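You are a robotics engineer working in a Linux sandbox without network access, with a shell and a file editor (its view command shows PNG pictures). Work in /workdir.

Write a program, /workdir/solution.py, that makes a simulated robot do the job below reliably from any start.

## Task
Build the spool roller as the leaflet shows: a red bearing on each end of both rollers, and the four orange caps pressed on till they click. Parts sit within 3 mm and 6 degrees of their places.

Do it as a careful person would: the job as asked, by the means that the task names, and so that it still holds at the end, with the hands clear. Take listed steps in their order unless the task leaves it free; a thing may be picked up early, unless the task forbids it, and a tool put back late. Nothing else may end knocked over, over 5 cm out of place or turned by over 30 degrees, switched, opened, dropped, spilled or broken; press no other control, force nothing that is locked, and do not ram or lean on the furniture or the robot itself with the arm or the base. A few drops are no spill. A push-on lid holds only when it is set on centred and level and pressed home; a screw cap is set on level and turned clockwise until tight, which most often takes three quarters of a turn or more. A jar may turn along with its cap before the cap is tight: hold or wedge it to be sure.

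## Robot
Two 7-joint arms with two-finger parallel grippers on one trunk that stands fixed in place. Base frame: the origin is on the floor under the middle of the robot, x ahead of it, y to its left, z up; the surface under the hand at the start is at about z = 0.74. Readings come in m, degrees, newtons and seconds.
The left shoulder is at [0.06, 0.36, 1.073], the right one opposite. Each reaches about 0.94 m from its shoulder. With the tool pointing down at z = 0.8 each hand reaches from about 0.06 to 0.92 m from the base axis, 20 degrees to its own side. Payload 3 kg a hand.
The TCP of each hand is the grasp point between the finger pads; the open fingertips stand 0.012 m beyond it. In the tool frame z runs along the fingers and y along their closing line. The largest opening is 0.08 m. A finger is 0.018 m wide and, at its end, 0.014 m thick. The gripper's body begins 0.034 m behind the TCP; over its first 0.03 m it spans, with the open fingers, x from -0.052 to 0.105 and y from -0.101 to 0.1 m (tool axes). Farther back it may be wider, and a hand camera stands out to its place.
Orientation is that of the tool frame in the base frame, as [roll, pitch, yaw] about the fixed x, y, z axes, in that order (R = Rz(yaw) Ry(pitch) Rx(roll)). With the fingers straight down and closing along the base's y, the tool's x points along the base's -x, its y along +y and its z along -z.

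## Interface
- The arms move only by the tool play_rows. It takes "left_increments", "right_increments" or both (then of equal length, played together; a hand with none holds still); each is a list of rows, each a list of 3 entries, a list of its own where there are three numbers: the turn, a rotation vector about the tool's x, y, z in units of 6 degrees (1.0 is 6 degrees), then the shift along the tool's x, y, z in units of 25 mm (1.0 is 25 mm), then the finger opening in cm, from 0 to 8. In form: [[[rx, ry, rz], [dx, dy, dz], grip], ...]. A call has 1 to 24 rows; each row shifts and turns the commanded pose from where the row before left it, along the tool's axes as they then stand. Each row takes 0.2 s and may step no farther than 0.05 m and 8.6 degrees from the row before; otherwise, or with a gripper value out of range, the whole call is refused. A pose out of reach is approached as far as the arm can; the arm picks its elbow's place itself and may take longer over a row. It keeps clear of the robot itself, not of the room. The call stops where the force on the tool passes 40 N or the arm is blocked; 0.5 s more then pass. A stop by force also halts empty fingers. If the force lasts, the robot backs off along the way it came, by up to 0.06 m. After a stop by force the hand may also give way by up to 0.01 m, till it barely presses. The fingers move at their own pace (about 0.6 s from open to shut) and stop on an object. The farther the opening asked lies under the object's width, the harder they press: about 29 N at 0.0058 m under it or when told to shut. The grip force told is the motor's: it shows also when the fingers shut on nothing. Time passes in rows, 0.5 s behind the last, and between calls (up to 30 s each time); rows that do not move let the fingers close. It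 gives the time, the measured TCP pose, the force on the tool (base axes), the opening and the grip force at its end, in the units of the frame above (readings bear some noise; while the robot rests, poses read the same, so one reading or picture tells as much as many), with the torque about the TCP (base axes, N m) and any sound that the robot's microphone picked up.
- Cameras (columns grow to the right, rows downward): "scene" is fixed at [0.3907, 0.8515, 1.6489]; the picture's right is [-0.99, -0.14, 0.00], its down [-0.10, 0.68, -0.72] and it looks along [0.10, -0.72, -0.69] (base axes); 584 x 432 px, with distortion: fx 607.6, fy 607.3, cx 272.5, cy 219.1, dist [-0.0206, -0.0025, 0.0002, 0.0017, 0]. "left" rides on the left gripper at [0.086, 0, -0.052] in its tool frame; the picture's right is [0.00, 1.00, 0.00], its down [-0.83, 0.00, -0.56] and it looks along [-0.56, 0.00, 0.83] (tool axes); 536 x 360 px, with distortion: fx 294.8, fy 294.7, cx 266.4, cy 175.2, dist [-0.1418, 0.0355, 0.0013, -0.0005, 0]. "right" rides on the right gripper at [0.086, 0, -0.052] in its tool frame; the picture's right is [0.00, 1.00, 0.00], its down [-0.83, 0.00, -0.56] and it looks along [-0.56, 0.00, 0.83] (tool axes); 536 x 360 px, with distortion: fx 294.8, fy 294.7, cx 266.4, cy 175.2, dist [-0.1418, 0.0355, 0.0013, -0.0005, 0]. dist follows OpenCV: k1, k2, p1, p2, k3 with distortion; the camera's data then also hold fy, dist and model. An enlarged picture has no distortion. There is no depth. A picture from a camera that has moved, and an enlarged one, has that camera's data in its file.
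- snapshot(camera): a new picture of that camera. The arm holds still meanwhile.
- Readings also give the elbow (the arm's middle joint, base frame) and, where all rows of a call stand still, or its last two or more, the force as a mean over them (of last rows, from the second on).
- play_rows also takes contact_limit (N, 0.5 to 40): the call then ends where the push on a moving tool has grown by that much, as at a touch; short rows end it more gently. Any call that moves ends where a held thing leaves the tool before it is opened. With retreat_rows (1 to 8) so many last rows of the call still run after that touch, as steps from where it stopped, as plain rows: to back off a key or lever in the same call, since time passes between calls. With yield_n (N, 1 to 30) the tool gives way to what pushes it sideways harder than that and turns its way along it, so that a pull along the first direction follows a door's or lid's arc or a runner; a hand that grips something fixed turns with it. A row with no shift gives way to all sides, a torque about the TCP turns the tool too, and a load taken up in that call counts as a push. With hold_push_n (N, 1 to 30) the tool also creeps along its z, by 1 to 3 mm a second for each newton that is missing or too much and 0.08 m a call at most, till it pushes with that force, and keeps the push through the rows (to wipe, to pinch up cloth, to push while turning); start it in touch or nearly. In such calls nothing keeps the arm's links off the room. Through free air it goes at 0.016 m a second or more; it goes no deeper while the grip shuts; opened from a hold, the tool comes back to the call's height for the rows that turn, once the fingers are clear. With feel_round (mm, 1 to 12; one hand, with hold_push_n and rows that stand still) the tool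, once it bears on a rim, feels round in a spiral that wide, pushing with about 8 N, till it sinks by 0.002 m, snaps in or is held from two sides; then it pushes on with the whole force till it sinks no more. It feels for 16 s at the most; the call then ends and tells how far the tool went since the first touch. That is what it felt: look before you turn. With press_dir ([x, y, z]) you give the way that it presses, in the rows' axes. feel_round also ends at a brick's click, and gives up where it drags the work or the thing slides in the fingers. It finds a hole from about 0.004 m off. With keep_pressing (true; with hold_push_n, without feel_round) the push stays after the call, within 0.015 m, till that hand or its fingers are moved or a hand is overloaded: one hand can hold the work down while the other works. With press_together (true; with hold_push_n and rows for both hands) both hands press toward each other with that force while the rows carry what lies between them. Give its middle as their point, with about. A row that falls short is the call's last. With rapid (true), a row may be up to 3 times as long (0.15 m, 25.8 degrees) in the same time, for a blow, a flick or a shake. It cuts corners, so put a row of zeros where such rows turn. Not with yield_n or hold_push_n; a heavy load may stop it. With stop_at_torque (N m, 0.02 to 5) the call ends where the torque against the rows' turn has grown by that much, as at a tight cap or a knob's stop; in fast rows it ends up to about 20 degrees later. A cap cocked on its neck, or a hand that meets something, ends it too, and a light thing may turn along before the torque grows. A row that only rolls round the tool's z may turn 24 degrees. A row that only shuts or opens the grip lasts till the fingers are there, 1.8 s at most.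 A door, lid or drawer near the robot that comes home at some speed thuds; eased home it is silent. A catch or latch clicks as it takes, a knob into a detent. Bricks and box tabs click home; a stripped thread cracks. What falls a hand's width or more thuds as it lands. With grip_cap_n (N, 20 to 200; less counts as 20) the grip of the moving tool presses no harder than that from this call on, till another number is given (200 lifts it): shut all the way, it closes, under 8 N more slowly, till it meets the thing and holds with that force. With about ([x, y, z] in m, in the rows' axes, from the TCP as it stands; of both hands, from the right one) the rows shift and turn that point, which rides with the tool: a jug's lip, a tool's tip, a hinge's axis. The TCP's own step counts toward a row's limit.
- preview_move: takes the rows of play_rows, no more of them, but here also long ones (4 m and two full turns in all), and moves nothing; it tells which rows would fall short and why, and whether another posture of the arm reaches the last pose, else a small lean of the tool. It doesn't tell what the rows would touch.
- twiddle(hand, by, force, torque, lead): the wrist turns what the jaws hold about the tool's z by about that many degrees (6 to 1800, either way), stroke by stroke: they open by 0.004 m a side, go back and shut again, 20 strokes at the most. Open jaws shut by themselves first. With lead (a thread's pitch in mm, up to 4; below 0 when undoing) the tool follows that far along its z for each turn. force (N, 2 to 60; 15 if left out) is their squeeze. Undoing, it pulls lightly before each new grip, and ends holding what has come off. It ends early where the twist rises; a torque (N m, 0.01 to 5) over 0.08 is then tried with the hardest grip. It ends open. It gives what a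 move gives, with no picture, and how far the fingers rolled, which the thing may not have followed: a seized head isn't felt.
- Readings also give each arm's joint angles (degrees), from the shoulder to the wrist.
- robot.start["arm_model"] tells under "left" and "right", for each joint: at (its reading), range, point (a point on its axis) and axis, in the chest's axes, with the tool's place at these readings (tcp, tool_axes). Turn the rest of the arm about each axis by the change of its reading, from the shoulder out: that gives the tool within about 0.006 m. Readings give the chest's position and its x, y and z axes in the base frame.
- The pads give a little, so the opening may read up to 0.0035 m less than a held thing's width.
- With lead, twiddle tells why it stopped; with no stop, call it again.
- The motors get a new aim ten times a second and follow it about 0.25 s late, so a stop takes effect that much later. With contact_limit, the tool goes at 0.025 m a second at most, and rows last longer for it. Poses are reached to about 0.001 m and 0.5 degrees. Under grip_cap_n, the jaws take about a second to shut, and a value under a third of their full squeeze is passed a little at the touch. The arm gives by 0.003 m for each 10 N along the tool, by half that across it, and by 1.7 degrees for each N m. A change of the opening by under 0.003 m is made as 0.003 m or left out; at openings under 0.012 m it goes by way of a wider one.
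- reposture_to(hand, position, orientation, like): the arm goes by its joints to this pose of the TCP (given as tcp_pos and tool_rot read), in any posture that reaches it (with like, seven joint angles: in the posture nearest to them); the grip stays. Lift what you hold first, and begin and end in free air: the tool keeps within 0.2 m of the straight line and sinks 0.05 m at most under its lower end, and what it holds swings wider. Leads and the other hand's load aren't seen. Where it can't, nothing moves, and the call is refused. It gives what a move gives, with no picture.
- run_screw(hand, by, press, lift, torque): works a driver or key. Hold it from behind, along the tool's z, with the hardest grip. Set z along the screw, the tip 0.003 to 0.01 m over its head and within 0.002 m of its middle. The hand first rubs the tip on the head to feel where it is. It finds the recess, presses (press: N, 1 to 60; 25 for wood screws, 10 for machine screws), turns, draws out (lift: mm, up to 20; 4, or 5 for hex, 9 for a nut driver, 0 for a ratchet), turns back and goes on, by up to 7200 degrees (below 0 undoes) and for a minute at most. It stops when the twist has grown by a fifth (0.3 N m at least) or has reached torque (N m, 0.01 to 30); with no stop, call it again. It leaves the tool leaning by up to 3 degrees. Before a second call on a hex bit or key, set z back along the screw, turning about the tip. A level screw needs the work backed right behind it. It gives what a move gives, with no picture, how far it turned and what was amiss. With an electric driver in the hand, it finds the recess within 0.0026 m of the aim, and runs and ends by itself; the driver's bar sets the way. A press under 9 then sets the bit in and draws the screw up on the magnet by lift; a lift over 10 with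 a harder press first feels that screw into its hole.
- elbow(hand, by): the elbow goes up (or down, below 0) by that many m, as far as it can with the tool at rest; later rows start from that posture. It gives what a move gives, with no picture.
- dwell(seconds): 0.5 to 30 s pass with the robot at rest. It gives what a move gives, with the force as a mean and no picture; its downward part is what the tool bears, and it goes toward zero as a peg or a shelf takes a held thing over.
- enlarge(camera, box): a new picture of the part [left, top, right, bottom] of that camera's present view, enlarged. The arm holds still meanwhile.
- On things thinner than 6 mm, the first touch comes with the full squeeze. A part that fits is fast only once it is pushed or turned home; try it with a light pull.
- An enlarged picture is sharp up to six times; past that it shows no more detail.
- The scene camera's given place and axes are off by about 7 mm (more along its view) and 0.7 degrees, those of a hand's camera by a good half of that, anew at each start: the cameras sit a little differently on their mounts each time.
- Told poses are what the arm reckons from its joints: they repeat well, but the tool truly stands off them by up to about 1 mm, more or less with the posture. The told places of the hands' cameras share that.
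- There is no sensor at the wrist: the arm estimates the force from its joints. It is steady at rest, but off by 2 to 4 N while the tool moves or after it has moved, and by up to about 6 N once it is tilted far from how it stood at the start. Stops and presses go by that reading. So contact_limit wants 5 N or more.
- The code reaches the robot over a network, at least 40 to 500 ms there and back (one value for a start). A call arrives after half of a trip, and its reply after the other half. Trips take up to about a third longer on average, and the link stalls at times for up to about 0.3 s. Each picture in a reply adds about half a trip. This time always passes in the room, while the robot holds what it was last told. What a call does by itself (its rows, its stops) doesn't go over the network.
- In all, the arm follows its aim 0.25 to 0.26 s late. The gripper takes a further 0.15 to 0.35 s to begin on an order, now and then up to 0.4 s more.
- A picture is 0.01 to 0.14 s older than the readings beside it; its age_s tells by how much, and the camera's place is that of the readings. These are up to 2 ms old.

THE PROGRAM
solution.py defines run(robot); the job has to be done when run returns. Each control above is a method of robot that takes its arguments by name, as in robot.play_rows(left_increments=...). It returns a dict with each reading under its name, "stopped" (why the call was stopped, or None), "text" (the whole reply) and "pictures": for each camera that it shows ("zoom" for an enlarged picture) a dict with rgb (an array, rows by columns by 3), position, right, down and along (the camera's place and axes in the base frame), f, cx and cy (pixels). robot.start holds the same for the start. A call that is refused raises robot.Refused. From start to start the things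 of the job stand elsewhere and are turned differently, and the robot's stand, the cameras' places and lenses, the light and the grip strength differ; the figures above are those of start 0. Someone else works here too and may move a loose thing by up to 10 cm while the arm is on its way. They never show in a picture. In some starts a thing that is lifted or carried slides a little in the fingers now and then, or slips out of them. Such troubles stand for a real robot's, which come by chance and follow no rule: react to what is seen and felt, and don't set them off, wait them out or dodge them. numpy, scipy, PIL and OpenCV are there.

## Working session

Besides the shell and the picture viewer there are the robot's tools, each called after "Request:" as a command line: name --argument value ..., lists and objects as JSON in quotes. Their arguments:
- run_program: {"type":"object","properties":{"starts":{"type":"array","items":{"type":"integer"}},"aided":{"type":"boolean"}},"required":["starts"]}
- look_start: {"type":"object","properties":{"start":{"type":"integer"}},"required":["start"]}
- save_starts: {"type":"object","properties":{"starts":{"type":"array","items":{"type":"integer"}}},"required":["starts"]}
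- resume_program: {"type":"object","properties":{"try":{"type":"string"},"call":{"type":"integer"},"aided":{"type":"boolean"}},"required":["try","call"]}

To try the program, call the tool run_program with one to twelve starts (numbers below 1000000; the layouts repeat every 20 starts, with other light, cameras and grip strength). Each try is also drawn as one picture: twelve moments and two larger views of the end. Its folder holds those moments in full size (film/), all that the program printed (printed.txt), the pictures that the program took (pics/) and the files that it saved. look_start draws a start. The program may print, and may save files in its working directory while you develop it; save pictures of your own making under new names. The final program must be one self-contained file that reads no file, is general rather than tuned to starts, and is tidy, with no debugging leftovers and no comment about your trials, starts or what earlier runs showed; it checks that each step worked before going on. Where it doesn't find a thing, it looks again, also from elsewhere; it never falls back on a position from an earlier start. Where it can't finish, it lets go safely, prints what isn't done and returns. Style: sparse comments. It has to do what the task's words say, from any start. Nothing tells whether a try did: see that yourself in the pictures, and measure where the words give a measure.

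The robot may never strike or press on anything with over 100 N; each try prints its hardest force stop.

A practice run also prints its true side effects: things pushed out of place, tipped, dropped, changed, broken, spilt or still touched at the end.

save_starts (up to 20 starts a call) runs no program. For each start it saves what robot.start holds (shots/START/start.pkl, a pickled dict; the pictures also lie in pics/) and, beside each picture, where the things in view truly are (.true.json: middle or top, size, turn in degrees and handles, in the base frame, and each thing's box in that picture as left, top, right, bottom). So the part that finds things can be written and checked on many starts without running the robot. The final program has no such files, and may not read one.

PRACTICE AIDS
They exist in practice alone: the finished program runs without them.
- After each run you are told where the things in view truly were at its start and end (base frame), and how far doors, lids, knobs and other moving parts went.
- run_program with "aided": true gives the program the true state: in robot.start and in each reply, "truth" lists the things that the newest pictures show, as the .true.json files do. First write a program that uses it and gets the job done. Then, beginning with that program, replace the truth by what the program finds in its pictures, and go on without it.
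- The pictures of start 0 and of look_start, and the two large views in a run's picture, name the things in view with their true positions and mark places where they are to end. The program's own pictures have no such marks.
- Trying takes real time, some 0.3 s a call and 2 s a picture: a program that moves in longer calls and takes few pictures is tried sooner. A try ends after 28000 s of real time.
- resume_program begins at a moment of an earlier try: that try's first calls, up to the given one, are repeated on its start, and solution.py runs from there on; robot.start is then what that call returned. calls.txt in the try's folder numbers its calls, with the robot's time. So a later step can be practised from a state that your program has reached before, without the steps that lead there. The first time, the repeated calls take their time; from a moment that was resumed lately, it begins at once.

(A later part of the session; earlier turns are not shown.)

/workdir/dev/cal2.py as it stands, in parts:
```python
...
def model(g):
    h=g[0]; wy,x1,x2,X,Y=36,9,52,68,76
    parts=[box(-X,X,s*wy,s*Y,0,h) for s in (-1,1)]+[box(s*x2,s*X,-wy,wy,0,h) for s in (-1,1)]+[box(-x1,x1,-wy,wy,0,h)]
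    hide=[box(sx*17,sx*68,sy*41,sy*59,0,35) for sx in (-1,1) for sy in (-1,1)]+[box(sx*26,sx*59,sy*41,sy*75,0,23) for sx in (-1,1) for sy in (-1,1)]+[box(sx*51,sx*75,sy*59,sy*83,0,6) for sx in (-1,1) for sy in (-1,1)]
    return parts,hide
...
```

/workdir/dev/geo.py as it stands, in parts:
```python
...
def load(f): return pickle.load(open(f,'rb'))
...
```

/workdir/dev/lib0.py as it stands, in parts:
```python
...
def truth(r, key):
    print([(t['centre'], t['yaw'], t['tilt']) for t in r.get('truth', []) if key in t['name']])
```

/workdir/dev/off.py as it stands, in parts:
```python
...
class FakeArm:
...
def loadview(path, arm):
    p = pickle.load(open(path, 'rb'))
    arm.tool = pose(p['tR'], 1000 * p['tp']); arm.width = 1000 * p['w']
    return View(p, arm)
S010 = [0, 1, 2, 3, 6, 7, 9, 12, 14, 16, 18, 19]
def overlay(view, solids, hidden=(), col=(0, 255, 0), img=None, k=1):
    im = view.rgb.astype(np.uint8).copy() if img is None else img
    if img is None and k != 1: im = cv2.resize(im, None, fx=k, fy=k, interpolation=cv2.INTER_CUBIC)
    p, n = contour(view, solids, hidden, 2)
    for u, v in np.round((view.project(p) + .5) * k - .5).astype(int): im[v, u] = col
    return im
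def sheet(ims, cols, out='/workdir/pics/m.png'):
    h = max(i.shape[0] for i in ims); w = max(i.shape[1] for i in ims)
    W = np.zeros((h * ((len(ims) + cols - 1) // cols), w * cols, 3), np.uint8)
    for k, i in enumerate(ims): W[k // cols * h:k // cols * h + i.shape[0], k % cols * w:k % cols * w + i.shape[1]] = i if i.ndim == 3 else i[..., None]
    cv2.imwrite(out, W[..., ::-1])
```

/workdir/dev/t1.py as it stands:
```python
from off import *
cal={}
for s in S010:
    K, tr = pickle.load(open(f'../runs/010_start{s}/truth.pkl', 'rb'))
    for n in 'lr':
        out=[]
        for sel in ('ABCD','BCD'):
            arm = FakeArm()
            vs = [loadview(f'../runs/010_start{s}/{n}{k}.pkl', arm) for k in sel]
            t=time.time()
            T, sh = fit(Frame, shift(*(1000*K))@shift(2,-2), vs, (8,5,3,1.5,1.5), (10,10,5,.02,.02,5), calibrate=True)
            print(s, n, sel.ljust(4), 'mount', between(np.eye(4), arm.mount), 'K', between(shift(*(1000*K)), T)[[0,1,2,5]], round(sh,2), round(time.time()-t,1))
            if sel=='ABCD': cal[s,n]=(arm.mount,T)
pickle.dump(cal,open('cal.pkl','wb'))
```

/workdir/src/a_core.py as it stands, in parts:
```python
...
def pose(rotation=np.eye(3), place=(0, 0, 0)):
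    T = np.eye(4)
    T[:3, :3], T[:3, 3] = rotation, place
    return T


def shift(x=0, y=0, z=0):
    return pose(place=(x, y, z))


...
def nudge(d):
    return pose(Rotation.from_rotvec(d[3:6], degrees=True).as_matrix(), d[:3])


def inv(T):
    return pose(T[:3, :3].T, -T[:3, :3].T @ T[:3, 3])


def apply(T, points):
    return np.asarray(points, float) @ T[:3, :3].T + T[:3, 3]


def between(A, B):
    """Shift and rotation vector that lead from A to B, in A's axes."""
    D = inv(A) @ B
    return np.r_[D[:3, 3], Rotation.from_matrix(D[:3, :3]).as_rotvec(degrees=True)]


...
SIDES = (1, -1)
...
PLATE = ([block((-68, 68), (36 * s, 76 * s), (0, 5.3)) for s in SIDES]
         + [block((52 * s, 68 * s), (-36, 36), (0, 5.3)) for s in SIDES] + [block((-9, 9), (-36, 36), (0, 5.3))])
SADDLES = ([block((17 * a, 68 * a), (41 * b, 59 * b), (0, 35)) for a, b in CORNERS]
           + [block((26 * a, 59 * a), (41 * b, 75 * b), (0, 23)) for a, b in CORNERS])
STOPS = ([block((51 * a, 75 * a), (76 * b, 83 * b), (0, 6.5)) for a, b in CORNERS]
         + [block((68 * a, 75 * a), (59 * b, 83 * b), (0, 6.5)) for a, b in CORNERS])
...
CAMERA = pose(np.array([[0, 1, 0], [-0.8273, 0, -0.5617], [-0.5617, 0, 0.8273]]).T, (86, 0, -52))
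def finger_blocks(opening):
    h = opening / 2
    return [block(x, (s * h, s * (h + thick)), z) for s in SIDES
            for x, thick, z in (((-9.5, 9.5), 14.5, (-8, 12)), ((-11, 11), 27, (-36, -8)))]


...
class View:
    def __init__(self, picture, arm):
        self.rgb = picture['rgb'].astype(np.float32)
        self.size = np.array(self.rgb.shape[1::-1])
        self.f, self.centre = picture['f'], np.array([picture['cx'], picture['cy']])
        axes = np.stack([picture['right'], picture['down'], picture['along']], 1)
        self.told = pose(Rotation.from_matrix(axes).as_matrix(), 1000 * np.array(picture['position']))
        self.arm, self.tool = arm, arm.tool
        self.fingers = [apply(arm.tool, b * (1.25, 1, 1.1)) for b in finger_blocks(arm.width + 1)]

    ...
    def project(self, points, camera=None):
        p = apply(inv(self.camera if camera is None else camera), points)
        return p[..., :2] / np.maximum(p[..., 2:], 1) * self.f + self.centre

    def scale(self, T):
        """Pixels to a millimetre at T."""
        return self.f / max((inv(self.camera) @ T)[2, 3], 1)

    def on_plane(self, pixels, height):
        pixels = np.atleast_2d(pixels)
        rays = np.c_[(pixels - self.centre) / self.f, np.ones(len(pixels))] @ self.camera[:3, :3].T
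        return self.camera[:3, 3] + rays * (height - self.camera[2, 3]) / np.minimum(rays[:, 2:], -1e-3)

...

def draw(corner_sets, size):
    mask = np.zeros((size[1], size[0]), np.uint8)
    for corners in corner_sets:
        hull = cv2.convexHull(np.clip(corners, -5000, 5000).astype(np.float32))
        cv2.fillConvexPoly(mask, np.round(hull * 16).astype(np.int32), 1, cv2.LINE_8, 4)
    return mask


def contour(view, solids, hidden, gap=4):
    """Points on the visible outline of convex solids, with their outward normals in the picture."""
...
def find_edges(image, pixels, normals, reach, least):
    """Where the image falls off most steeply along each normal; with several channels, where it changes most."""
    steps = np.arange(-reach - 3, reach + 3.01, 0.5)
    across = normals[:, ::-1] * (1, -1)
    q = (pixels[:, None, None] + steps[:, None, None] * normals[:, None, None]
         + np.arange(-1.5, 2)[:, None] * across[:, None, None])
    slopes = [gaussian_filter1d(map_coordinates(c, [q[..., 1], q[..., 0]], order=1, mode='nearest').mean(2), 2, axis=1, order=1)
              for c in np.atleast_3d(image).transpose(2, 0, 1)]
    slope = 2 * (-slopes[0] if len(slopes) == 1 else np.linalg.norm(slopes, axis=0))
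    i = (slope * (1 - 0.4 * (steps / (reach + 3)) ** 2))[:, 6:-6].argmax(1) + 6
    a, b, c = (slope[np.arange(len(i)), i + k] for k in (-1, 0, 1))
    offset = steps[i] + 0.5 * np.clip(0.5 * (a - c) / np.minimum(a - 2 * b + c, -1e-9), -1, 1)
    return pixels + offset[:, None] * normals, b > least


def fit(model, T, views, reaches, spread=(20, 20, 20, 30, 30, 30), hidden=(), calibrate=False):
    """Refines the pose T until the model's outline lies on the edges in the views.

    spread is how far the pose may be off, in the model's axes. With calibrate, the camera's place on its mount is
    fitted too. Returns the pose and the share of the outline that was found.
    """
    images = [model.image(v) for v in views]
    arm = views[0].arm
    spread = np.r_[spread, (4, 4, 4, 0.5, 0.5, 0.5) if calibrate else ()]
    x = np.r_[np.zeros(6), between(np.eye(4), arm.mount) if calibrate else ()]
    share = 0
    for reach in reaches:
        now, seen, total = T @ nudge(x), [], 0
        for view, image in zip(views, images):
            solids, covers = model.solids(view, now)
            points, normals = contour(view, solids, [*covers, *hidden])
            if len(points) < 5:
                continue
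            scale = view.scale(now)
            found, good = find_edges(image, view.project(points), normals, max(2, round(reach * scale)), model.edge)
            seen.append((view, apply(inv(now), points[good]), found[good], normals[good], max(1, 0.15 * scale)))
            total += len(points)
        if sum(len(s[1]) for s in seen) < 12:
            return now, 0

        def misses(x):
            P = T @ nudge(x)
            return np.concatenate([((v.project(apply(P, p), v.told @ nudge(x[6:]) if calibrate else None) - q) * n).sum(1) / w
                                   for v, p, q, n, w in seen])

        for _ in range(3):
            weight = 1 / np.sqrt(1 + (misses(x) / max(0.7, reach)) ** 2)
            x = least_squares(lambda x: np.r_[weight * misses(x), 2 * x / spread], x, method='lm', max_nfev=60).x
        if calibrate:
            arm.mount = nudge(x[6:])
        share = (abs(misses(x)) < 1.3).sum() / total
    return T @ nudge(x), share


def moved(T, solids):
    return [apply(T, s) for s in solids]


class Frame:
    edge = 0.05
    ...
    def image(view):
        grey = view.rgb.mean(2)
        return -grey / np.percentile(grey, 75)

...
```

```bash
cd /workdir/dev && cat > t2.py <<'EOF'
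from off import *
cal={}; ims=[]
for s in S010:
    K, tr = pickle.load(open(f'../runs/010_start{s}/truth.pkl', 'rb'))
    for n in 'lr':
        arm = FakeArm()
        vs = [loadview(f'../runs/010_start{s}/{n}{k}.pkl', arm) for k in 'ABCD']
        T, sh = fit(Frame, shift(*(1000*K))@shift(2,-2), vs, (8,5,3,1.5,1.5), (10,10,.02,.02,.02,5), calibrate=True)
        cal[s,n]=(arm.mount,T)
        out=[]
        for v in vs+[loadview(f'../runs/010_start{s}/{n}{k}.pkl', arm) for k in 'G']:
            w=arm.width if v not in vs else 80
            for sg in (1,-1):
                P=apply(v.tool,[(9,sg*(w/2+y),12) for y in (3,5,7,9)])
                px=v.project(P); sc=v.scale(v.tool)
                q,ok=find_edges(Frame.image(v),px,np.tile([0,-1.],(4,1)),int(3*sc),0.06)
                out.append(np.median((px-q)[ok,1])/sc if ok.sum()>2 else np.nan)
        print(s,n,between(CAMERA,inv(vs[0].tool)@vs[0].told),round(vs[0].f),np.array(out))
        if len(ims)<6:
            v=loadview(f'../runs/010_start{s}/{n}F.pkl', arm)
            ims.append(overlay(v,moved(v.tool,finger_blocks(80))))
sheet(ims,3)
pickle.dump(cal,open('cal.pkl','wb'))
EOF
python3 t2.py
```

```text
0 l [ 0.89 -0.47 -0.38  0.03 -0.1   0.03] 252 [-1.78 -1.77 -1.72 -1.77 -1.97 -1.89 -1.58 -1.54 -2.2  -2.13]
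0 r [ 1.31 -0.64  0.29  0.02 -0.01  0.15] 252 [-1.76 -1.53 -2.25 -2.19 -2.6  -2.1  -1.93 -1.71 -2.53 -2.52]
1 l [ 0.5   0.21 -0.43 -0.11 -0.05 -0.05] 252 [-2.26 -2.3  -2.22   nan -1.63 -1.7  -2.72 -2.76 -2.07 -1.97]
1 r [-1.    0.59  0.76  0.   -0.05 -0.09] 252 [-2.4  -2.49 -1.15 -1.13 -1.43 -1.35 -2.51 -2.48 -1.24 -1.33]
2 l [ 0.52 -0.85 -0.78  0.15 -0.07 -0.07] 252 [-0.63 -1.11 -1.79 -2.27 -1.36 -1.89 -1.21 -1.63 -1.64   nan]
2 r [ 0.69 -0.46  0.23  0.12 -0.09 -0.04] 252 [-1.52 -1.68 -2.36 -2.26 -2.27 -2.26 -0.99 -1.24 -2.24 -2.21]
3 l [-0.1   0.67 -0.75 -0.06 -0.01  0.09] 252 [-2.12 -2.22 -1.34   nan -1.38 -1.51 -2.28 -2.51  2.28  0.3 ]
3 r [-0.6   0.64  0.89 -0.07  0.11  0.09] 252 [-2.53 -2.52 -0.59 -0.64 -0.85 -1.03 -2.22 -2.26 -0.84 -1.  ]
6 l [ 0.21 -0.94 -0.98 -0.04 -0.1   0.04] 252 [-1.55 -1.66 -1.98 -2.23 -1.81 -2.33 -1.27 -1.35 -2.32 -0.47]
6 r [ 1.2  -1.25  0.57  0.01  0.06  0.06] 252 [-1.32 -1.1  -2.55 -2.41   nan -2.02 -1.37 -1.26 -1.7  -2.67]
7 l [ 0.07  0.98 -0.48  0.01  0.06 -0.03] 252 [-2.39 -2.27 -1.65 -1.56 -1.42 -1.38 -1.93 -1.68 -1.73 -1.63]
7 r [-1.11  0.68  1.1  -0.06  0.14 -0.  ] 252 [-2.96   nan -1.76 -2.04 -1.69 -1.89 -2.44 -2.7    nan -1.57]
9 l [-0.49 -0.01 -0.7  -0.01  0.05  0.15] 252 [-1.67 -1.61 -2.   -2.03 -1.8  -1.82 -1.56 -1.62 -1.78 -0.32]
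9 r [-1.11 -1.01  0.53 -0.05  0.01  0.12] 252 [-1.16 -1.15 -0.73 -0.67 -0.92 -1.04 -1.19 -1.26 -1.16 -1.18]
12 l [ 0.7   0.03 -0.89 -0.05  0.1   0.12] 252 [-2.38 -2.28 -1.64 -1.95 -1.36 -1.48 -2.49 -2.57 -1.74 -1.05]
12 r [ 0.51  0.43  0.63 -0.09  0.08  0.03] 252 [-2.69 -2.76 -2.13 -2.03 -2.02 -2.11 -2.55 -2.48 -2.34 -2.45]
14 l [-0.5   0.38 -0.81 -0.04 -0.05 -0.07] 252 [-2.11 -2.32 -2.4    nan -2.25 -2.31 -1.99 -2.08 -2.63 -0.96]
14 r [-1.91  0.2   0.59 -0.06  0.02 -0.1 ] 252 [-2.76 -2.95 -0.35 -0.48 -0.72 -0.7  -2.17 -2.18 -0.58 -0.71]
16 l [-0.3  -0.03 -0.68 -0.17 -0.18 -0.02] 252 [-1.8  -1.82 -2.77 -2.6  -2.08 -2.27 -1.48 -1.61 -2.68 -2.61]
16 r [-1.9  -0.83  0.17 -0.01 -0.04  0.02] 252 [-1.3  -1.47 -0.69 -0.8  -0.62 -0.51 -0.73 -0.85 -0.43 -0.52]
18 l [ 0.59 -0.1  -0.9  -0.1  -0.05  0.03] 252 [-1.81 -1.73 -1.29 -1.16 -0.82 -0.92 -1.42 -1.27 -1.26 -1.16]
18 r [ 1.33  0.45  1.04 -0.07  0.05  0.02] 252 [-2.32 -2.67 -1.93 -2.17 -2.19 -2.54 -2.02 -2.31 -2.22 -2.4 ]
19 l [ 1.2   0.05 -0.88 -0.11 -0.09  0.02] 252 [-1.89 -1.89 -1.33 -1.32 -1.08 -1.13 -1.96 -1.94 -1.57 -1.49]
19 r [ 0.7   0.27  0.91 -0.09  0.02  0.01] 252 [-2.24 -2.35   nan -1.89 -1.23 -1.95 -2.03 -2.28 -0.13 -1.96]
```

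View /workdir/pics/m.png

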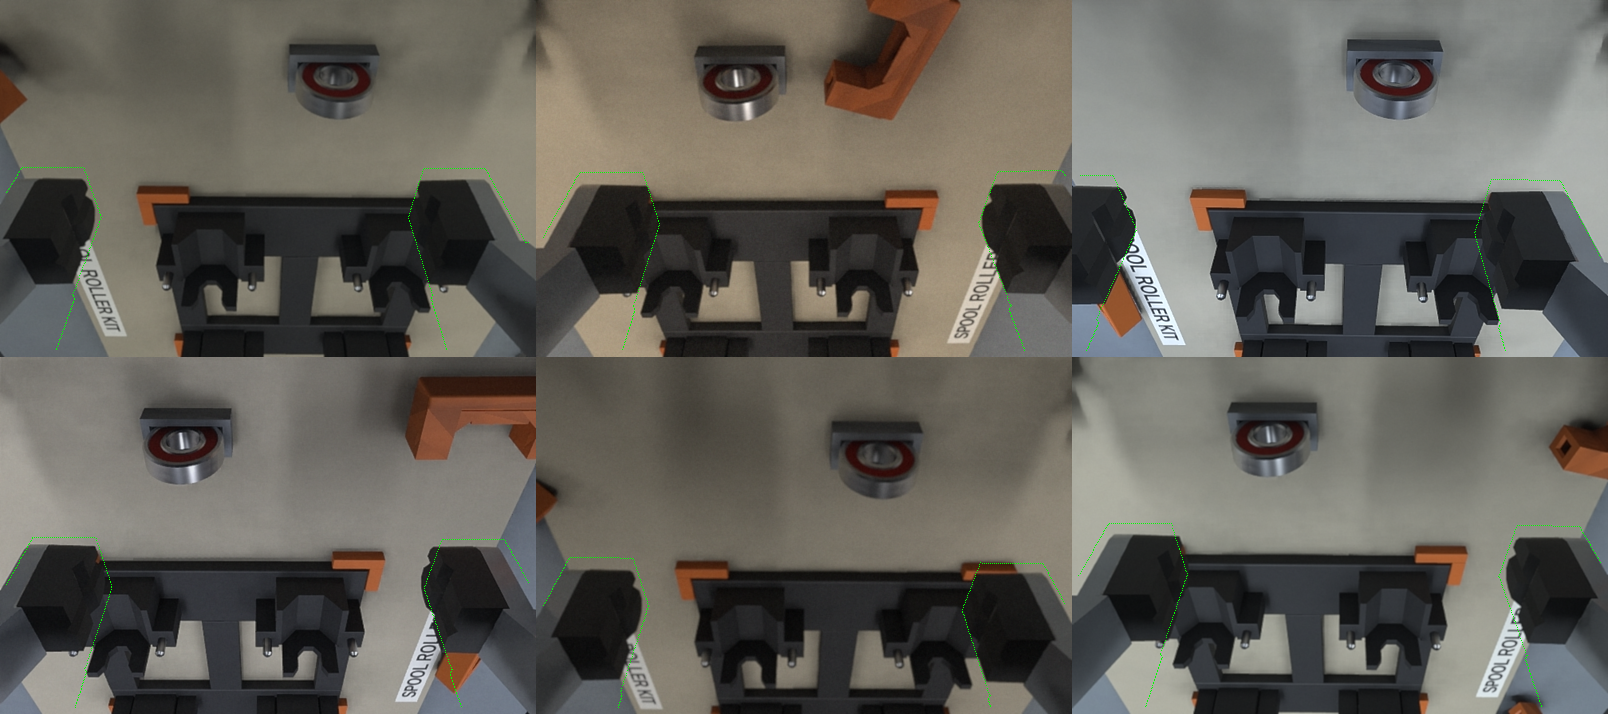

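```bash
cd /workdir/dev && cat > t3.py <<'EOF'
from off import *
for s in (1,14):
    for n in 'lr':
        arm = FakeArm()
        for k in 'ADCBFG':
            v=loadview(f'../runs/010_start{s}/{n}{k}.pkl', arm)
            C=v.tool@CAMERA
            print(s,n,k,v.told[:3,3]-C[:3,3], Rotation.from_matrix(v.told[:3,:3]@C[:3,:3].T).as_rotvec(degrees=True), v.tool[:3,3])
for s in (1,14):
    st=pickle.load(open(f'../shots/{s}/start.pkl','rb'))
    for n in ('left','right'):
        arm=FakeArm(); arm.tool=pose(Rotation.from_euler('xyz',st[n+'_tool_rot'],degrees=True).as_matrix(),1000*np.array(st[n+'_tcp_pos']))
        v=View(st['pictures'][n],arm); C=v.tool@CAMERA
        print(s,n,v.told[:3,3]-C[:3,3], Rotation.from_matrix(v.told[:3,:3]@C[:3,:3].T).as_rotvec(degrees=True),st[n+'_tool_rot'],st[n+'_tcp_pos'])
EOF
python3 t3.py
```

```text
1 l A [0.12 0.5  0.47] [-0.06 -0.11  0.04] [401.1  40.5 995. ]
1 l D [ 0.33 -0.04  0.72] [ 0.01 -0.12  0.09] [ 404.5 -130.2  884.9]
1 l C [0.58 0.86 0.36] [-0.1  -0.08  0.18] [ 430.9 -104.3  885.9]
1 l B [0.79 0.12 1.  ] [0.15 0.   0.14] [409.8 161.6 939.9]
1 l F [0.61 0.5  0.1 ] [-0.2  -0.1   0.05] [410.5  20.1 822.6]
1 l G [0.8  0.61 0.35] [-0.13  0.    0.05] [410.4  19.9 822.5]
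1 r A [ 0.74 -0.99 -0.62] [-0.07  0.    0.07] [ 399.8 -299.8  994.3]
1 r D [ 0.84 -0.27 -0.5 ] [ 0.04 -0.09  0.09] [ 403.2 -129.9  884.6]
1 r C [ 0.89 -0.66 -0.36] [-0.05 -0.07 -0.1 ] [ 429.9 -156.5  884.1]
1 r B [ 1.45 -0.42 -0.4 ] [-0.27  0.01  0.01] [ 408.8 -422.4  939.9]
1 r F [ 1.31 -0.27 -1.35] [ 0.17 -0.03  0.16] [ 409.  -280.7  821.6]
1 r G [ 1.06 -0.59 -0.75] [-0.01 -0.06  0.04] [ 409.1 -280.3  821.4]
14 l A [ 0.2  -0.5   0.88] [-0.06 -0.04  0.06] [450.9  89.4 994.5]
14 l D [ 0.04 -1.06  0.4 ] [-0.04 -0.09  0.01] [454.5 -79.8 886.1]
14 l C [ 0.33 -0.34  0.56] [-0.04 -0.09  0.14] [480.6 -54.2 885.8]
14 l B [ 0.81 -0.67  0.55] [ 0.01 -0.03  0.05] [459.7 211.9 940.7]
14 l F [ 0.72 -0.49  0.75] [-0.05 -0.08  0.06] [459.4  69.7 822. ]
14 l G [ 0.71 -0.38  0.8 ] [-0.05 -0.02  0.06] [459.4  70.  822.1]
14 r A [ 0.32 -1.9  -0.53] [ 0.   -0.06  0.1 ] [ 449.8 -249.6  994.2]
14 r D [-0.27 -1.6  -0.88] [ 0.1  -0.14  0.02] [452.8 -81.  884.8]
14 r C [-0.01 -1.97 -1.14] [ 0.06  0.   -0.05] [ 480.  -107.2  884.6]
14 r B [-0.59 -2.61 -0.85] [-0.05 -0.05 -0.01] [ 459.3 -372.7  939.4]
14 r F [ 0.32 -1.97 -1.15] [ 0.1  -0.11  0.09] [ 458.1 -230.6  821.3]
14 r G [ 0.11 -1.99 -1.25] [ 0.   -0.06  0.07] [ 458.3 -230.8  821.6]
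1 left [0.2  0.19 0.4 ] [-0.09 -0.07  0.06] [179.9, 0.0, -180.0] [0.5434, 0.1036, 1.0917]
1 right [ 0.6 -0.3 -0.9] [-0.05 -0.13  0.09] [-180.0, 0.0, 180.0] [0.515, -0.4495, 0.9965]
14 left [ 0.2 -0.7  1. ] [-0.03 -0.08  0.11] [180.0, 0.0, -180.0] [0.6293, 0.2282, 1.004]
14 right [-0.4 -1.6 -0.8] [-0.02 -0.07  0.11] [-180.0, 0.0, -180.0] [0.4904, -0.3334, 1.0722]
```

```bash
cd /workdir/src && python3 - <<'EOF'
s=open('a_core.py').read()
s=s.replace("""        axes = np.stack([picture['right'], picture['down'], picture['along']], 1)
        self.told = pose(Rotation.from_matrix(axes).as_matrix(), 1000 * np.array(picture['position']))
        self.arm, self.tool = arm, arm.tool
""","""        self.arm, self.tool, self.told = arm, arm.tool, arm.tool @ CAMERA
""")
open('a_core.py','w').write(s)
EOF
cd ../dev && python3 t2.py | cut -c1-6,45-200; python3 t1.py | grep ABCD
```

```text
0 l [ 97 -2.02 -2.02 -2.03 -2.03 -2.01 -1.99 -2.1  -2.05]
0 r [06  -1.58 -1.6  -1.56 -1.58 -1.56 -1.62 -1.65]
1 l [ 27 -2.35   nan -2.35 -2.34 -2.34 -2.29 -2.46 -2.39]
1 r [ 1  -2.07 -2.15 -2.07 -2.14 -2.04 -2.13 -2.17 -2.25]
2 l [ 78 -1.79 -1.8  -1.77 -1.79 -1.78 -1.79 -1.59   nan]
2 r [ 72 -1.72 -1.76 -1.74 -1.75 -1.72 -1.74 -1.76 -1.81]
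3 l [ 54 -2.36   nan -2.37 -2.55 -2.34 -2.55  1.13 -0.82]
3 r [ 6  -1.91 -1.64 -1.94 -1.62 -1.9  -1.62 -1.94 -1.87]
6 l [ 95 -1.65 -1.96 -1.65 -2.01 -1.65 -1.96 -1.88 -0.03]
6 r [ 35 -1.62 -1.38   nan -1.37 -1.58 -1.37 -0.61 -1.59]
7 l [-4  -1.39 -1.35 -1.37 -1.42 -1.4  -1.4  -1.5  -1.49]
7 r [-67 -1.67 -1.69 -1.63 -1.7  -1.59 -1.67   nan -1.36]
9 l [ 55 -1.66 -1.54 -1.64 -1.56 -1.64 -1.56 -1.7  -0.37]
9 r [ 87 -2.03 -1.91 -2.04 -1.9  -2.02 -1.89 -2.04 -2.05]
12 l [.5  -2.59 -2.54 -2.57 -2.54 -2.59 -2.53 -2.67 -1.87]
12 r [.86 -1.96 -1.89 -1.97 -1.88 -1.95 -1.86 -1.99 -2.05]
14 l [.58 -1.54   nan -1.53 -1.61 -1.52 -1.59 -1.65  0.01]
14 r [.03 -2.24 -2.09 -2.26 -2.08 -2.2  -2.06 -2.24 -2.23]
16 l [.79 -0.68 -0.83 -0.69 -0.87 -0.67 -0.81 -0.85 -0.86]
16 r [.43 -1.54 -1.47 -1.55 -1.47 -1.51 -1.44 -1.59 -1.57]
18 l [.23 -1.1  -1.24 -1.07 -1.28 -1.07 -1.26 -1.24 -1.26]
18 r [.87 -1.97 -1.89 -2.01 -1.9  -1.96 -1.89 -2.   -2.05]
19 l [.47 -1.46 -1.51 -1.45 -1.53 -1.45 -1.49 -1.63 -1.61]
19 r [.71   nan -1.77 -1.87 -1.74 -1.81 -1.74 -0.11 -1.85]
0 l ABCD mount [ 2.7   1.39 -4.97 -0.5   0.22 -0.23] K [-0.5   0.34  0.56  0.01] 0.94 0.2
0 r ABCD mount [-2.94  1.68 -1.51  0.1  -0.28  0.25] K [ 0.2  -0.23  0.34  0.07] 1.0 0.2
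1 l ABCD mount [ 6.67  3.54  4.02  0.12 -0.07 -0.6 ] K [-0.53  0.04  0.88 -0.08] 0.95 0.2
1 r ABCD mount [ 1.35  0.38 -4.25 -0.04  0.04 -0.32] K [ 0.13 -0.06  0.6  -0.02] 0.99 0.2
2 l ABCD mount [-1.41 -5.1  -3.88 -0.16  0.3  -0.44] K [-0.55  0.48  1.78 -0.01] 0.99 0.2
2 r ABCD mount [-2.32  1.56 -3.51 -0.4   0.04 -0.39] K [ 0.23  0.7   0.36 -0.06] 0.96 0.2
3 l ABCD mount [-2.22 -5.9   6.85  0.5  -0.09  0.63] K [0.72 0.02 3.54 0.02] 0.98 0.2
3 r ABCD mount [ 2.16  0.63 -2.48 -0.08  0.66  0.13] K [ 0.83  0.12  2.14 -0.13] 0.99 0.2
6 l ABCD mount [ 0.31 -0.98  2.75 -0.28  0.13 -0.13] K [ 0.34  0.73  2.37 -0.02] 0.97 0.2
6 r ABCD mount [-1.64 -3.24 -1.19 -0.48 -0.   -0.04] K [ 0.57  0.58  1.85 -0.  ] 0.98 0.2
7 l ABCD mount [1.83 0.48 1.72 0.23 0.34 0.21] K [0.62 0.12 1.79 0.01] 0.98 0.2
7 r ABCD mount [ 0.58  1.58  6.62 -0.41 -0.06 -0.25] K [-0.54  0.6   6.63  0.31] 0.97 0.2
9 l ABCD mount [-0.96 -2.28 -0.   -0.    0.26 -0.22] K [-0.39 -0.07  1.17 -0.07] 0.95 0.2
9 r ABCD mount [ 3.55 -0.34 -2.43  0.1   0.35 -0.02] K [-0.06  0.11  1.26 -0.09] 0.99 0.2
12 l ABCD mount [-1.87 -3.76 -6.79  0.23 -0.06 -0.06] K [-0.08 -0.38 -1.11  0.09] 0.94 0.2
12 r ABCD mount [ 1.88  2.01 -0.44 -0.29  0.03  0.31] K [-0.14 -0.15  1.29  0.05] 0.97 0.2
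14 l ABCD mount [ 2.18  1.74  6.85 -0.14  0.11 -0.22] K [ 0.22  0.44  3.32 -0.08] 0.95 0.2
14 r ABCD mount [ 0.5  -0.14  2.99  0.06 -0.29 -0.09] K [-0.    0.4   0.64  0.04] 1.0 0.2
16 l ABCD mount [-0.86  3.31  0.49 -0.39  0.3  -0.3 ] K [-0.11 -0.15  0.54  0.03] 0.97 0.2
16 r ABCD mount [ 0.62  2.14 -7.29  0.04 -0.5   0.46] K [-0.42 -0.23  0.1   0.03] 0.97 0.2
18 l ABCD mount [ 3.94 -1.15 -2.48 -0.12  0.28 -0.45] K [-0.54  0.11 -1.39  0.1 ] 0.99 0.2
18 r ABCD mount [-6.54 -0.09 -4.23 -0.01  0.32 -0.23] K [ 0.8   0.28  0.84 -0.11] 1.0 0.2
19 l ABCD mount [-0.1  -2.69 -5.08 -0.54  0.19 -0.34] K [-0.15  0.41 -0.18  0.13] 0.98 0.2
19 r ABCD mount [ 1.02 -0.92  5.5   0.   -0.01 -0.25] K [-0.01  0.49  2.63  0.07] 0.96 0.2
```

```bash
cd /workdir/src && python3 - <<'EOF'
s=open('a_core.py').read()
s=s[:s.index('def fit(model')]
s=s.replace("""def draw(corner_sets, size):""","""def moved(T, solids):
    return [apply(T, s) for s in solids]


def draw(corner_sets, size):""")
s=s.replace("""    return pixels + offset[:, None] * normals, b > least

""","""    return pixels + offset[:, None] * normals, b > least


class Edges:
    \"\"\"Points of a thing at T, each paired with the edge that a view shows near it.\"\"\"

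    def __init__(self, view, model, T, points, normals, reach):
        scale = view.scale(T)
        found, good = find_edges(view.image(model), view.project(points), normals, max(2, round(reach * scale)), model.edge)
        self.view, self.tried, self.noise = view, len(points), max(1, 0.15 * scale)
        self.points, self.found, self.normals = apply(inv(T), points[good]), found[good], normals[good]

    def misses(self, T, mount=None):
        camera = None if mount is None else self.view.told @ mount
        return ((self.view.project(apply(T, self.points), camera) - self.found) * self.normals).sum(1) / self.noise


def outline_edges(model, T, views, reach, hidden=()):
    edges = []
    for view in views:
        if not view.shows(T[:3, 3], -60):
            continue
        points, normals = contour(view, moved(T, model.solids(view, T)), [*moved(T, model.covers), *view.fingers, *hidden])
        if len(points):
            edges.append(Edges(view, model, T, points, normals, reach))
    return edges


def solve(misses, x, spread, tolerance):
    for _ in range(3):
        weight = 1 / np.sqrt(1 + (misses(x) / max(0.7, tolerance)) ** 2)
        x = least_squares(lambda x: np.r_[weight * misses(x), 2 * x / spread], x, method='lm', max_nfev=8 * len(x)).x
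    return x


def fit(model, T, views, reaches, spread, hidden=()):
    \"\"\"Refines T, which may be off by spread in its own axes. Gives the pose and the share of its outline seen.\"\"\"
    x, share = np.zeros(6), 0
    for reach in reaches:
        edges = outline_edges(model, T @ nudge(x), views, reach, hidden)
        if sum(len(e.points) for e in edges) < 10:
            return T, 0

        def misses(x):
            P = T @ nudge(x)
            return np.concatenate([e.misses(P) for e in edges])

        x = solve(misses, x, np.array(spread), reach)
        share = (abs(misses(x)) < 1.3).sum() / sum(e.tried for e in edges)
    return T @ nudge(x), share


def calibrate(arm, kit, views):
    \"\"\"Fits the camera's place on its mount and the frame's pose together, from the frame and the open fingertips.\"\"\"
    spread = np.array([20, 20, 20, 0.02, 0.02, 10, 5, 5, 5, 0.6, 0.6, 0.6])
    x, share = np.r_[np.zeros(6), between(np.eye(4), arm.mount)], 0
    tips = np.array([(7.3, s * (arm.width / 2 + y), 11.2) for s in SIDES for y in np.arange(3, 9.1)])
    up = np.tile((0.0, -1.0), (len(tips), 1))
    for reach in (10, 7, 4, 2, 1.5, 1.5):
        frame = outline_edges(Frame, kit @ nudge(x), views, reach)
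        fingers = [Edges(v, Frame, v.tool, apply(v.tool, tips), up, reach) for v in views if reach < 10]
        if sum(len(e.points) for e in frame) < 50:
            return kit, 0

        def misses(x):
            K, mount = kit @ nudge(x), nudge(x[6:])
            return np.concatenate([e.misses(K, mount) for e in frame] + [e.misses(e.view.tool, mount) for e in fingers])

        x = solve(misses, x, spread, reach)
        arm.mount = nudge(x[6:])
        share = (abs(misses(x)) < 1.3).sum() / sum(e.tried for e in frame + fingers)
    return kit @ nudge(x), share

""")
s=s.replace("""    def on_plane(""","""    def shows(self, point, margin=0):
        pixel = self.project(point)
        return apply(inv(self.camera), point)[2] > 20 and (pixel > margin).all() and (pixel < self.size - margin).all()

    def image(self, model):
        if model not in self.images:
            self.images[model] = model.image(self.rgb)
        return self.images[model]

    def on_plane(""")
s=s.replace("""        self.arm, self.tool, self.told""","""        self.images = {}
        self.arm, self.tool, self.told""")
open('a_core.py','w').write(s)
EOF
cat > b_models.py <<'EOF'
# ---------------------------------------------------------------- what things look like

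class Model:
    shape, covers = [], []

    @classmethod
    def solids(cls, view, T):
        return cls.shape


class Frame(Model):
    shape, covers, edge = PLATE, SADDLES + STOPS, 0.05

    @staticmethod
    def image(rgb):
        grey = rgb.mean(2)
        return -grey / np.percentile(grey, 75)
EOF
cd ../dev && cat > t1.py <<'EOF'
from off import *
cal={}; E={}
for s in S010:
    K, tr = pickle.load(open(f'../runs/010_start{s}/truth.pkl', 'rb'))
    for n in 'lr':
        for sel in ('ABCD','ABD','ABC','AB'):
            arm = FakeArm()
            vs = [loadview(f'../runs/010_start{s}/{n}{k}.pkl', arm) for k in sel]
            T, sh = calibrate(arm, shift(*(1000*K))@shift(4,-4,3), vs)
            if sel=='ABCD':
                print(s, n, sel.ljust(4), 'mount', between(np.eye(4), arm.mount), 'K', between(shift(*(1000*K)), T)[[0,1,2,5]], round(sh,2))
                cal[s,n]=(arm.mount,T)
            E.setdefault(sel,[]).append(np.r_[between(cal[s,n][0],arm.mount),between(shift(*(1000*K)), T)[[0,1,2,5]]])
for k,v in E.items(): print(k,np.std(v,0),abs(np.array(v)).max(0))
pickle.dump(cal,open('cal.pkl','wb'))
EOF
python3 t1.py
```

```text
0 l ABCD mount [ 2.73  0.79 -4.17 -0.54  0.21 -0.27] K [-0.51  0.33 -0.29  0.06] 0.95
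0 r ABCD mount [-2.94  1.62 -1.35  0.11 -0.28  0.27] K [ 0.2  -0.23  0.16  0.05] 1.0
1 l ABCD mount [ 6.76  2.55  5.57  0.08 -0.09 -0.7 ] K [-0.54  0.   -0.77  0.02] 0.94
1 r ABCD mount [ 1.31 -0.22 -3.26 -0.06  0.05 -0.25] K [ 0.11 -0.05 -0.49 -0.09] 0.99
2 l ABCD mount [-1.38 -6.18 -2.21 -0.21  0.29 -0.56] K [-0.57  0.46 -0.01  0.1 ] 0.99
2 r ABCD mount [-2.35  1.28 -3.17 -0.43  0.05 -0.38] K [ 0.23  0.71  0.01 -0.07] 0.97
3 l ABCD mount [-2.25 -8.49 10.68  0.34 -0.1   0.46] K [ 0.66 -0.03 -0.5   0.18] 0.96
3 r ABCD mount [ 2.2  -0.85 -0.72 -0.23  0.66  0.14] K [ 0.76  0.16  0.36 -0.14] 0.99
6 l ABCD mount [ 0.18 -2.58  4.77 -0.42  0.14 -0.17] K [0.26 0.69 0.28 0.03] 0.97
6 r ABCD mount [-1.58 -4.31  0.12 -0.58 -0.01 -0.03] K [ 0.53  0.61  0.53 -0.02] 0.98
7 l ABCD mount [ 1.93 -0.29  3.01  0.21  0.32  0.1 ] K [0.63 0.11 0.4  0.11] 0.98
7 r ABCD mount [ 0.42 -1.88 12.5  -0.5  -0.01  0.23] K [-0.57  0.67  0.23 -0.13] 0.97
9 l ABCD mount [-0.83 -2.77  0.99  0.01  0.24 -0.34] K [-0.38 -0.08  0.06  0.03] 0.95
9 r ABCD mount [ 3.57 -1.36 -1.11  0.01  0.35  0.01] K [-0.1   0.14 -0.11 -0.12] 0.99
12 l ABCD mount [-1.95 -3.87 -6.84  0.2  -0.05 -0.03] K [-0.1  -0.38 -1.06  0.06] 0.95
12 r ABCD mount [ 1.89  1.    0.9  -0.37  0.03  0.36] K [-0.17 -0.13 -0.12  0.01] 0.98
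14 l ABCD mount [ 2.33 -0.02  9.62 -0.22  0.07 -0.41] K [0.2  0.4  0.36 0.09] 0.94
14 r ABCD mount [ 0.57 -0.96  3.98 -0.02 -0.29 -0.08] K [-0.04  0.43 -0.36  0.03] 1.0
16 l ABCD mount [-0.91  3.73 -0.2  -0.38  0.31 -0.25] K [-0.1  -0.14  1.28  0.  ] 0.97
16 r ABCD mount [ 0.73  2.22 -7.52  0.04 -0.53  0.44] K [-0.43 -0.23  0.32  0.05] 0.98
18 l ABCD mount [ 3.77 -0.06 -4.38 -0.1   0.32 -0.28] K [-0.54  0.14  0.68 -0.06] 0.99
18 r ABCD mount [-6.63 -0.81 -3.25 -0.06  0.34 -0.2 ] K [ 0.78  0.3  -0.14 -0.14] 1.0
19 l ABCD mount [-0.13 -2.49 -5.54 -0.54  0.2  -0.3 ] K [-0.16  0.42  0.31  0.1 ] 0.99
19 r ABCD mount [ 0.96 -2.44  7.89 -0.06  0.02 -0.1 ] K [-0.04  0.53  0.07 -0.06] 0.96
ABCD [0.   0.   0.   0.   0.   0.   0.43 0.32 0.48 0.09] [0.   0.   0.   0.   0.   0.   0.78 0.71 1.28 0.18]
ABD [1.1  0.17 0.45 0.02 0.07 0.04 0.5  0.9  0.57 0.12] [2.21 0.46 1.32 0.05 0.15 0.08 1.36 2.35 1.13 0.25]
ABC [0.88 1.81 4.55 0.08 0.09 0.09 0.7  0.7  4.95 0.11] [ 3.53  9.29 21.82  0.25  0.22  0.41  2.69  1.78 23.81  0.3 ]
AB [1.5  2.22 3.8  0.17 0.17 0.07 1.03 0.89 4.03 0.14] [ 4.41 10.64 17.67  0.37  0.44  0.17  4.07  1.81 18.71  0.28]
```

```bash
cd /workdir/src && python3 - <<'EOF'
s=open('a_core.py').read()
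s=s.replace("""    spread = np.array([20, 20, 20, 0.02, 0.02, 10, 5, 5, 5, 0.6, 0.6, 0.6])
""","")
s=s.replace("""    for reach in (10, 7, 4, 2, 1.5, 1.5):
""","""    for reach in (14, 9, 5, 3, 2, 1.5, 1.5):
        spread = np.array([20, 20, 0.1 if reach > 5 else 10, 0.02, 0.02, 10, 5, 5, 5, 0.6, 0.6, 0.6])
""").replace("for v in views if reach < 10]","for v in views if reach <= 5]")
open('a_core.py','w').write(s)
EOF
cd ../dev; sed -i 's/shift(4,-4,3)/shift(6,-6,0)/' t1.py; python3 t1.py | tail -4
cat > t4.py <<'EOF'
from off import *
cal=pickle.load(open('cal.pkl','rb'))
ims=[]
for s,n in ((0,'l'),(1,'l'),(3,'r'),(18,'r')):
    arm=FakeArm(); arm.mount,K=cal[s,n]
    v=loadview(f'../runs/010_start{s}/{n}B.pkl', arm)
    rgb=v.rgb
    px=v.project(apply(K,[(x,y,0) for x in (-80,-40,40,110) for y in np.r_[110:300:20]*(1 if n=='l' else -1)])).astype(int)
    px=px[((px>0)&(px<v.size)).all(1)]
    b=np.median(rgb[px[:,1],px[:,0]],0); print(b)
    c=cv2.GaussianBlur(rgb,(0,0),0.6)/b*(1,0.93,0.78)
    R,G,B=c.transpose(2,0,1)
    o=(R-G)/(R+G+0.1)
    red=(R-2*G+B)/(R+G+0.1)
    w=(c/(1,.93,.78)).min(2)
    f=lambda a,lo,hi:(np.clip((a-lo)/(hi-lo),0,1)*255).astype(np.uint8)
    ims+= [rgb.astype(np.uint8)[:300,100:440],f(o,0,0.6)[:300,100:440],f(red,0,0.6)[:300,100:440],f(w,0.8,1.4)[:300,100:440],f(B/(R+.01),.6,1.2)[:300,100:440]]
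sheet(ims,5)
EOF
python3 t4.py
```

```text
ABCD [0.   0.   0.   0.   0.   0.   0.43 0.32 0.48 0.09] [0.   0.   0.   0.   0.   0.   0.78 0.71 1.27 0.18]
ABD [1.1  0.17 0.45 0.02 0.07 0.04 0.5  0.9  0.56 0.12] [2.2  0.46 1.31 0.05 0.15 0.08 1.36 2.35 1.12 0.25]
ABC [0.54 0.32 0.69 0.07 0.1  0.05 0.41 0.62 0.89 0.09] [0.92 0.96 2.08 0.25 0.22 0.1  0.9  1.6  2.15 0.24]
AB [1.42 0.7  1.31 0.16 0.17 0.07 0.56 0.95 1.35 0.14] [4.36 1.4  2.45 0.35 0.43 0.17 1.39 2.41 3.18 0.28]
[139.  133.5 118. ]
[168.5 173.  170. ]
[148. 132. 115.]
[149.5 131.  115.5]
```

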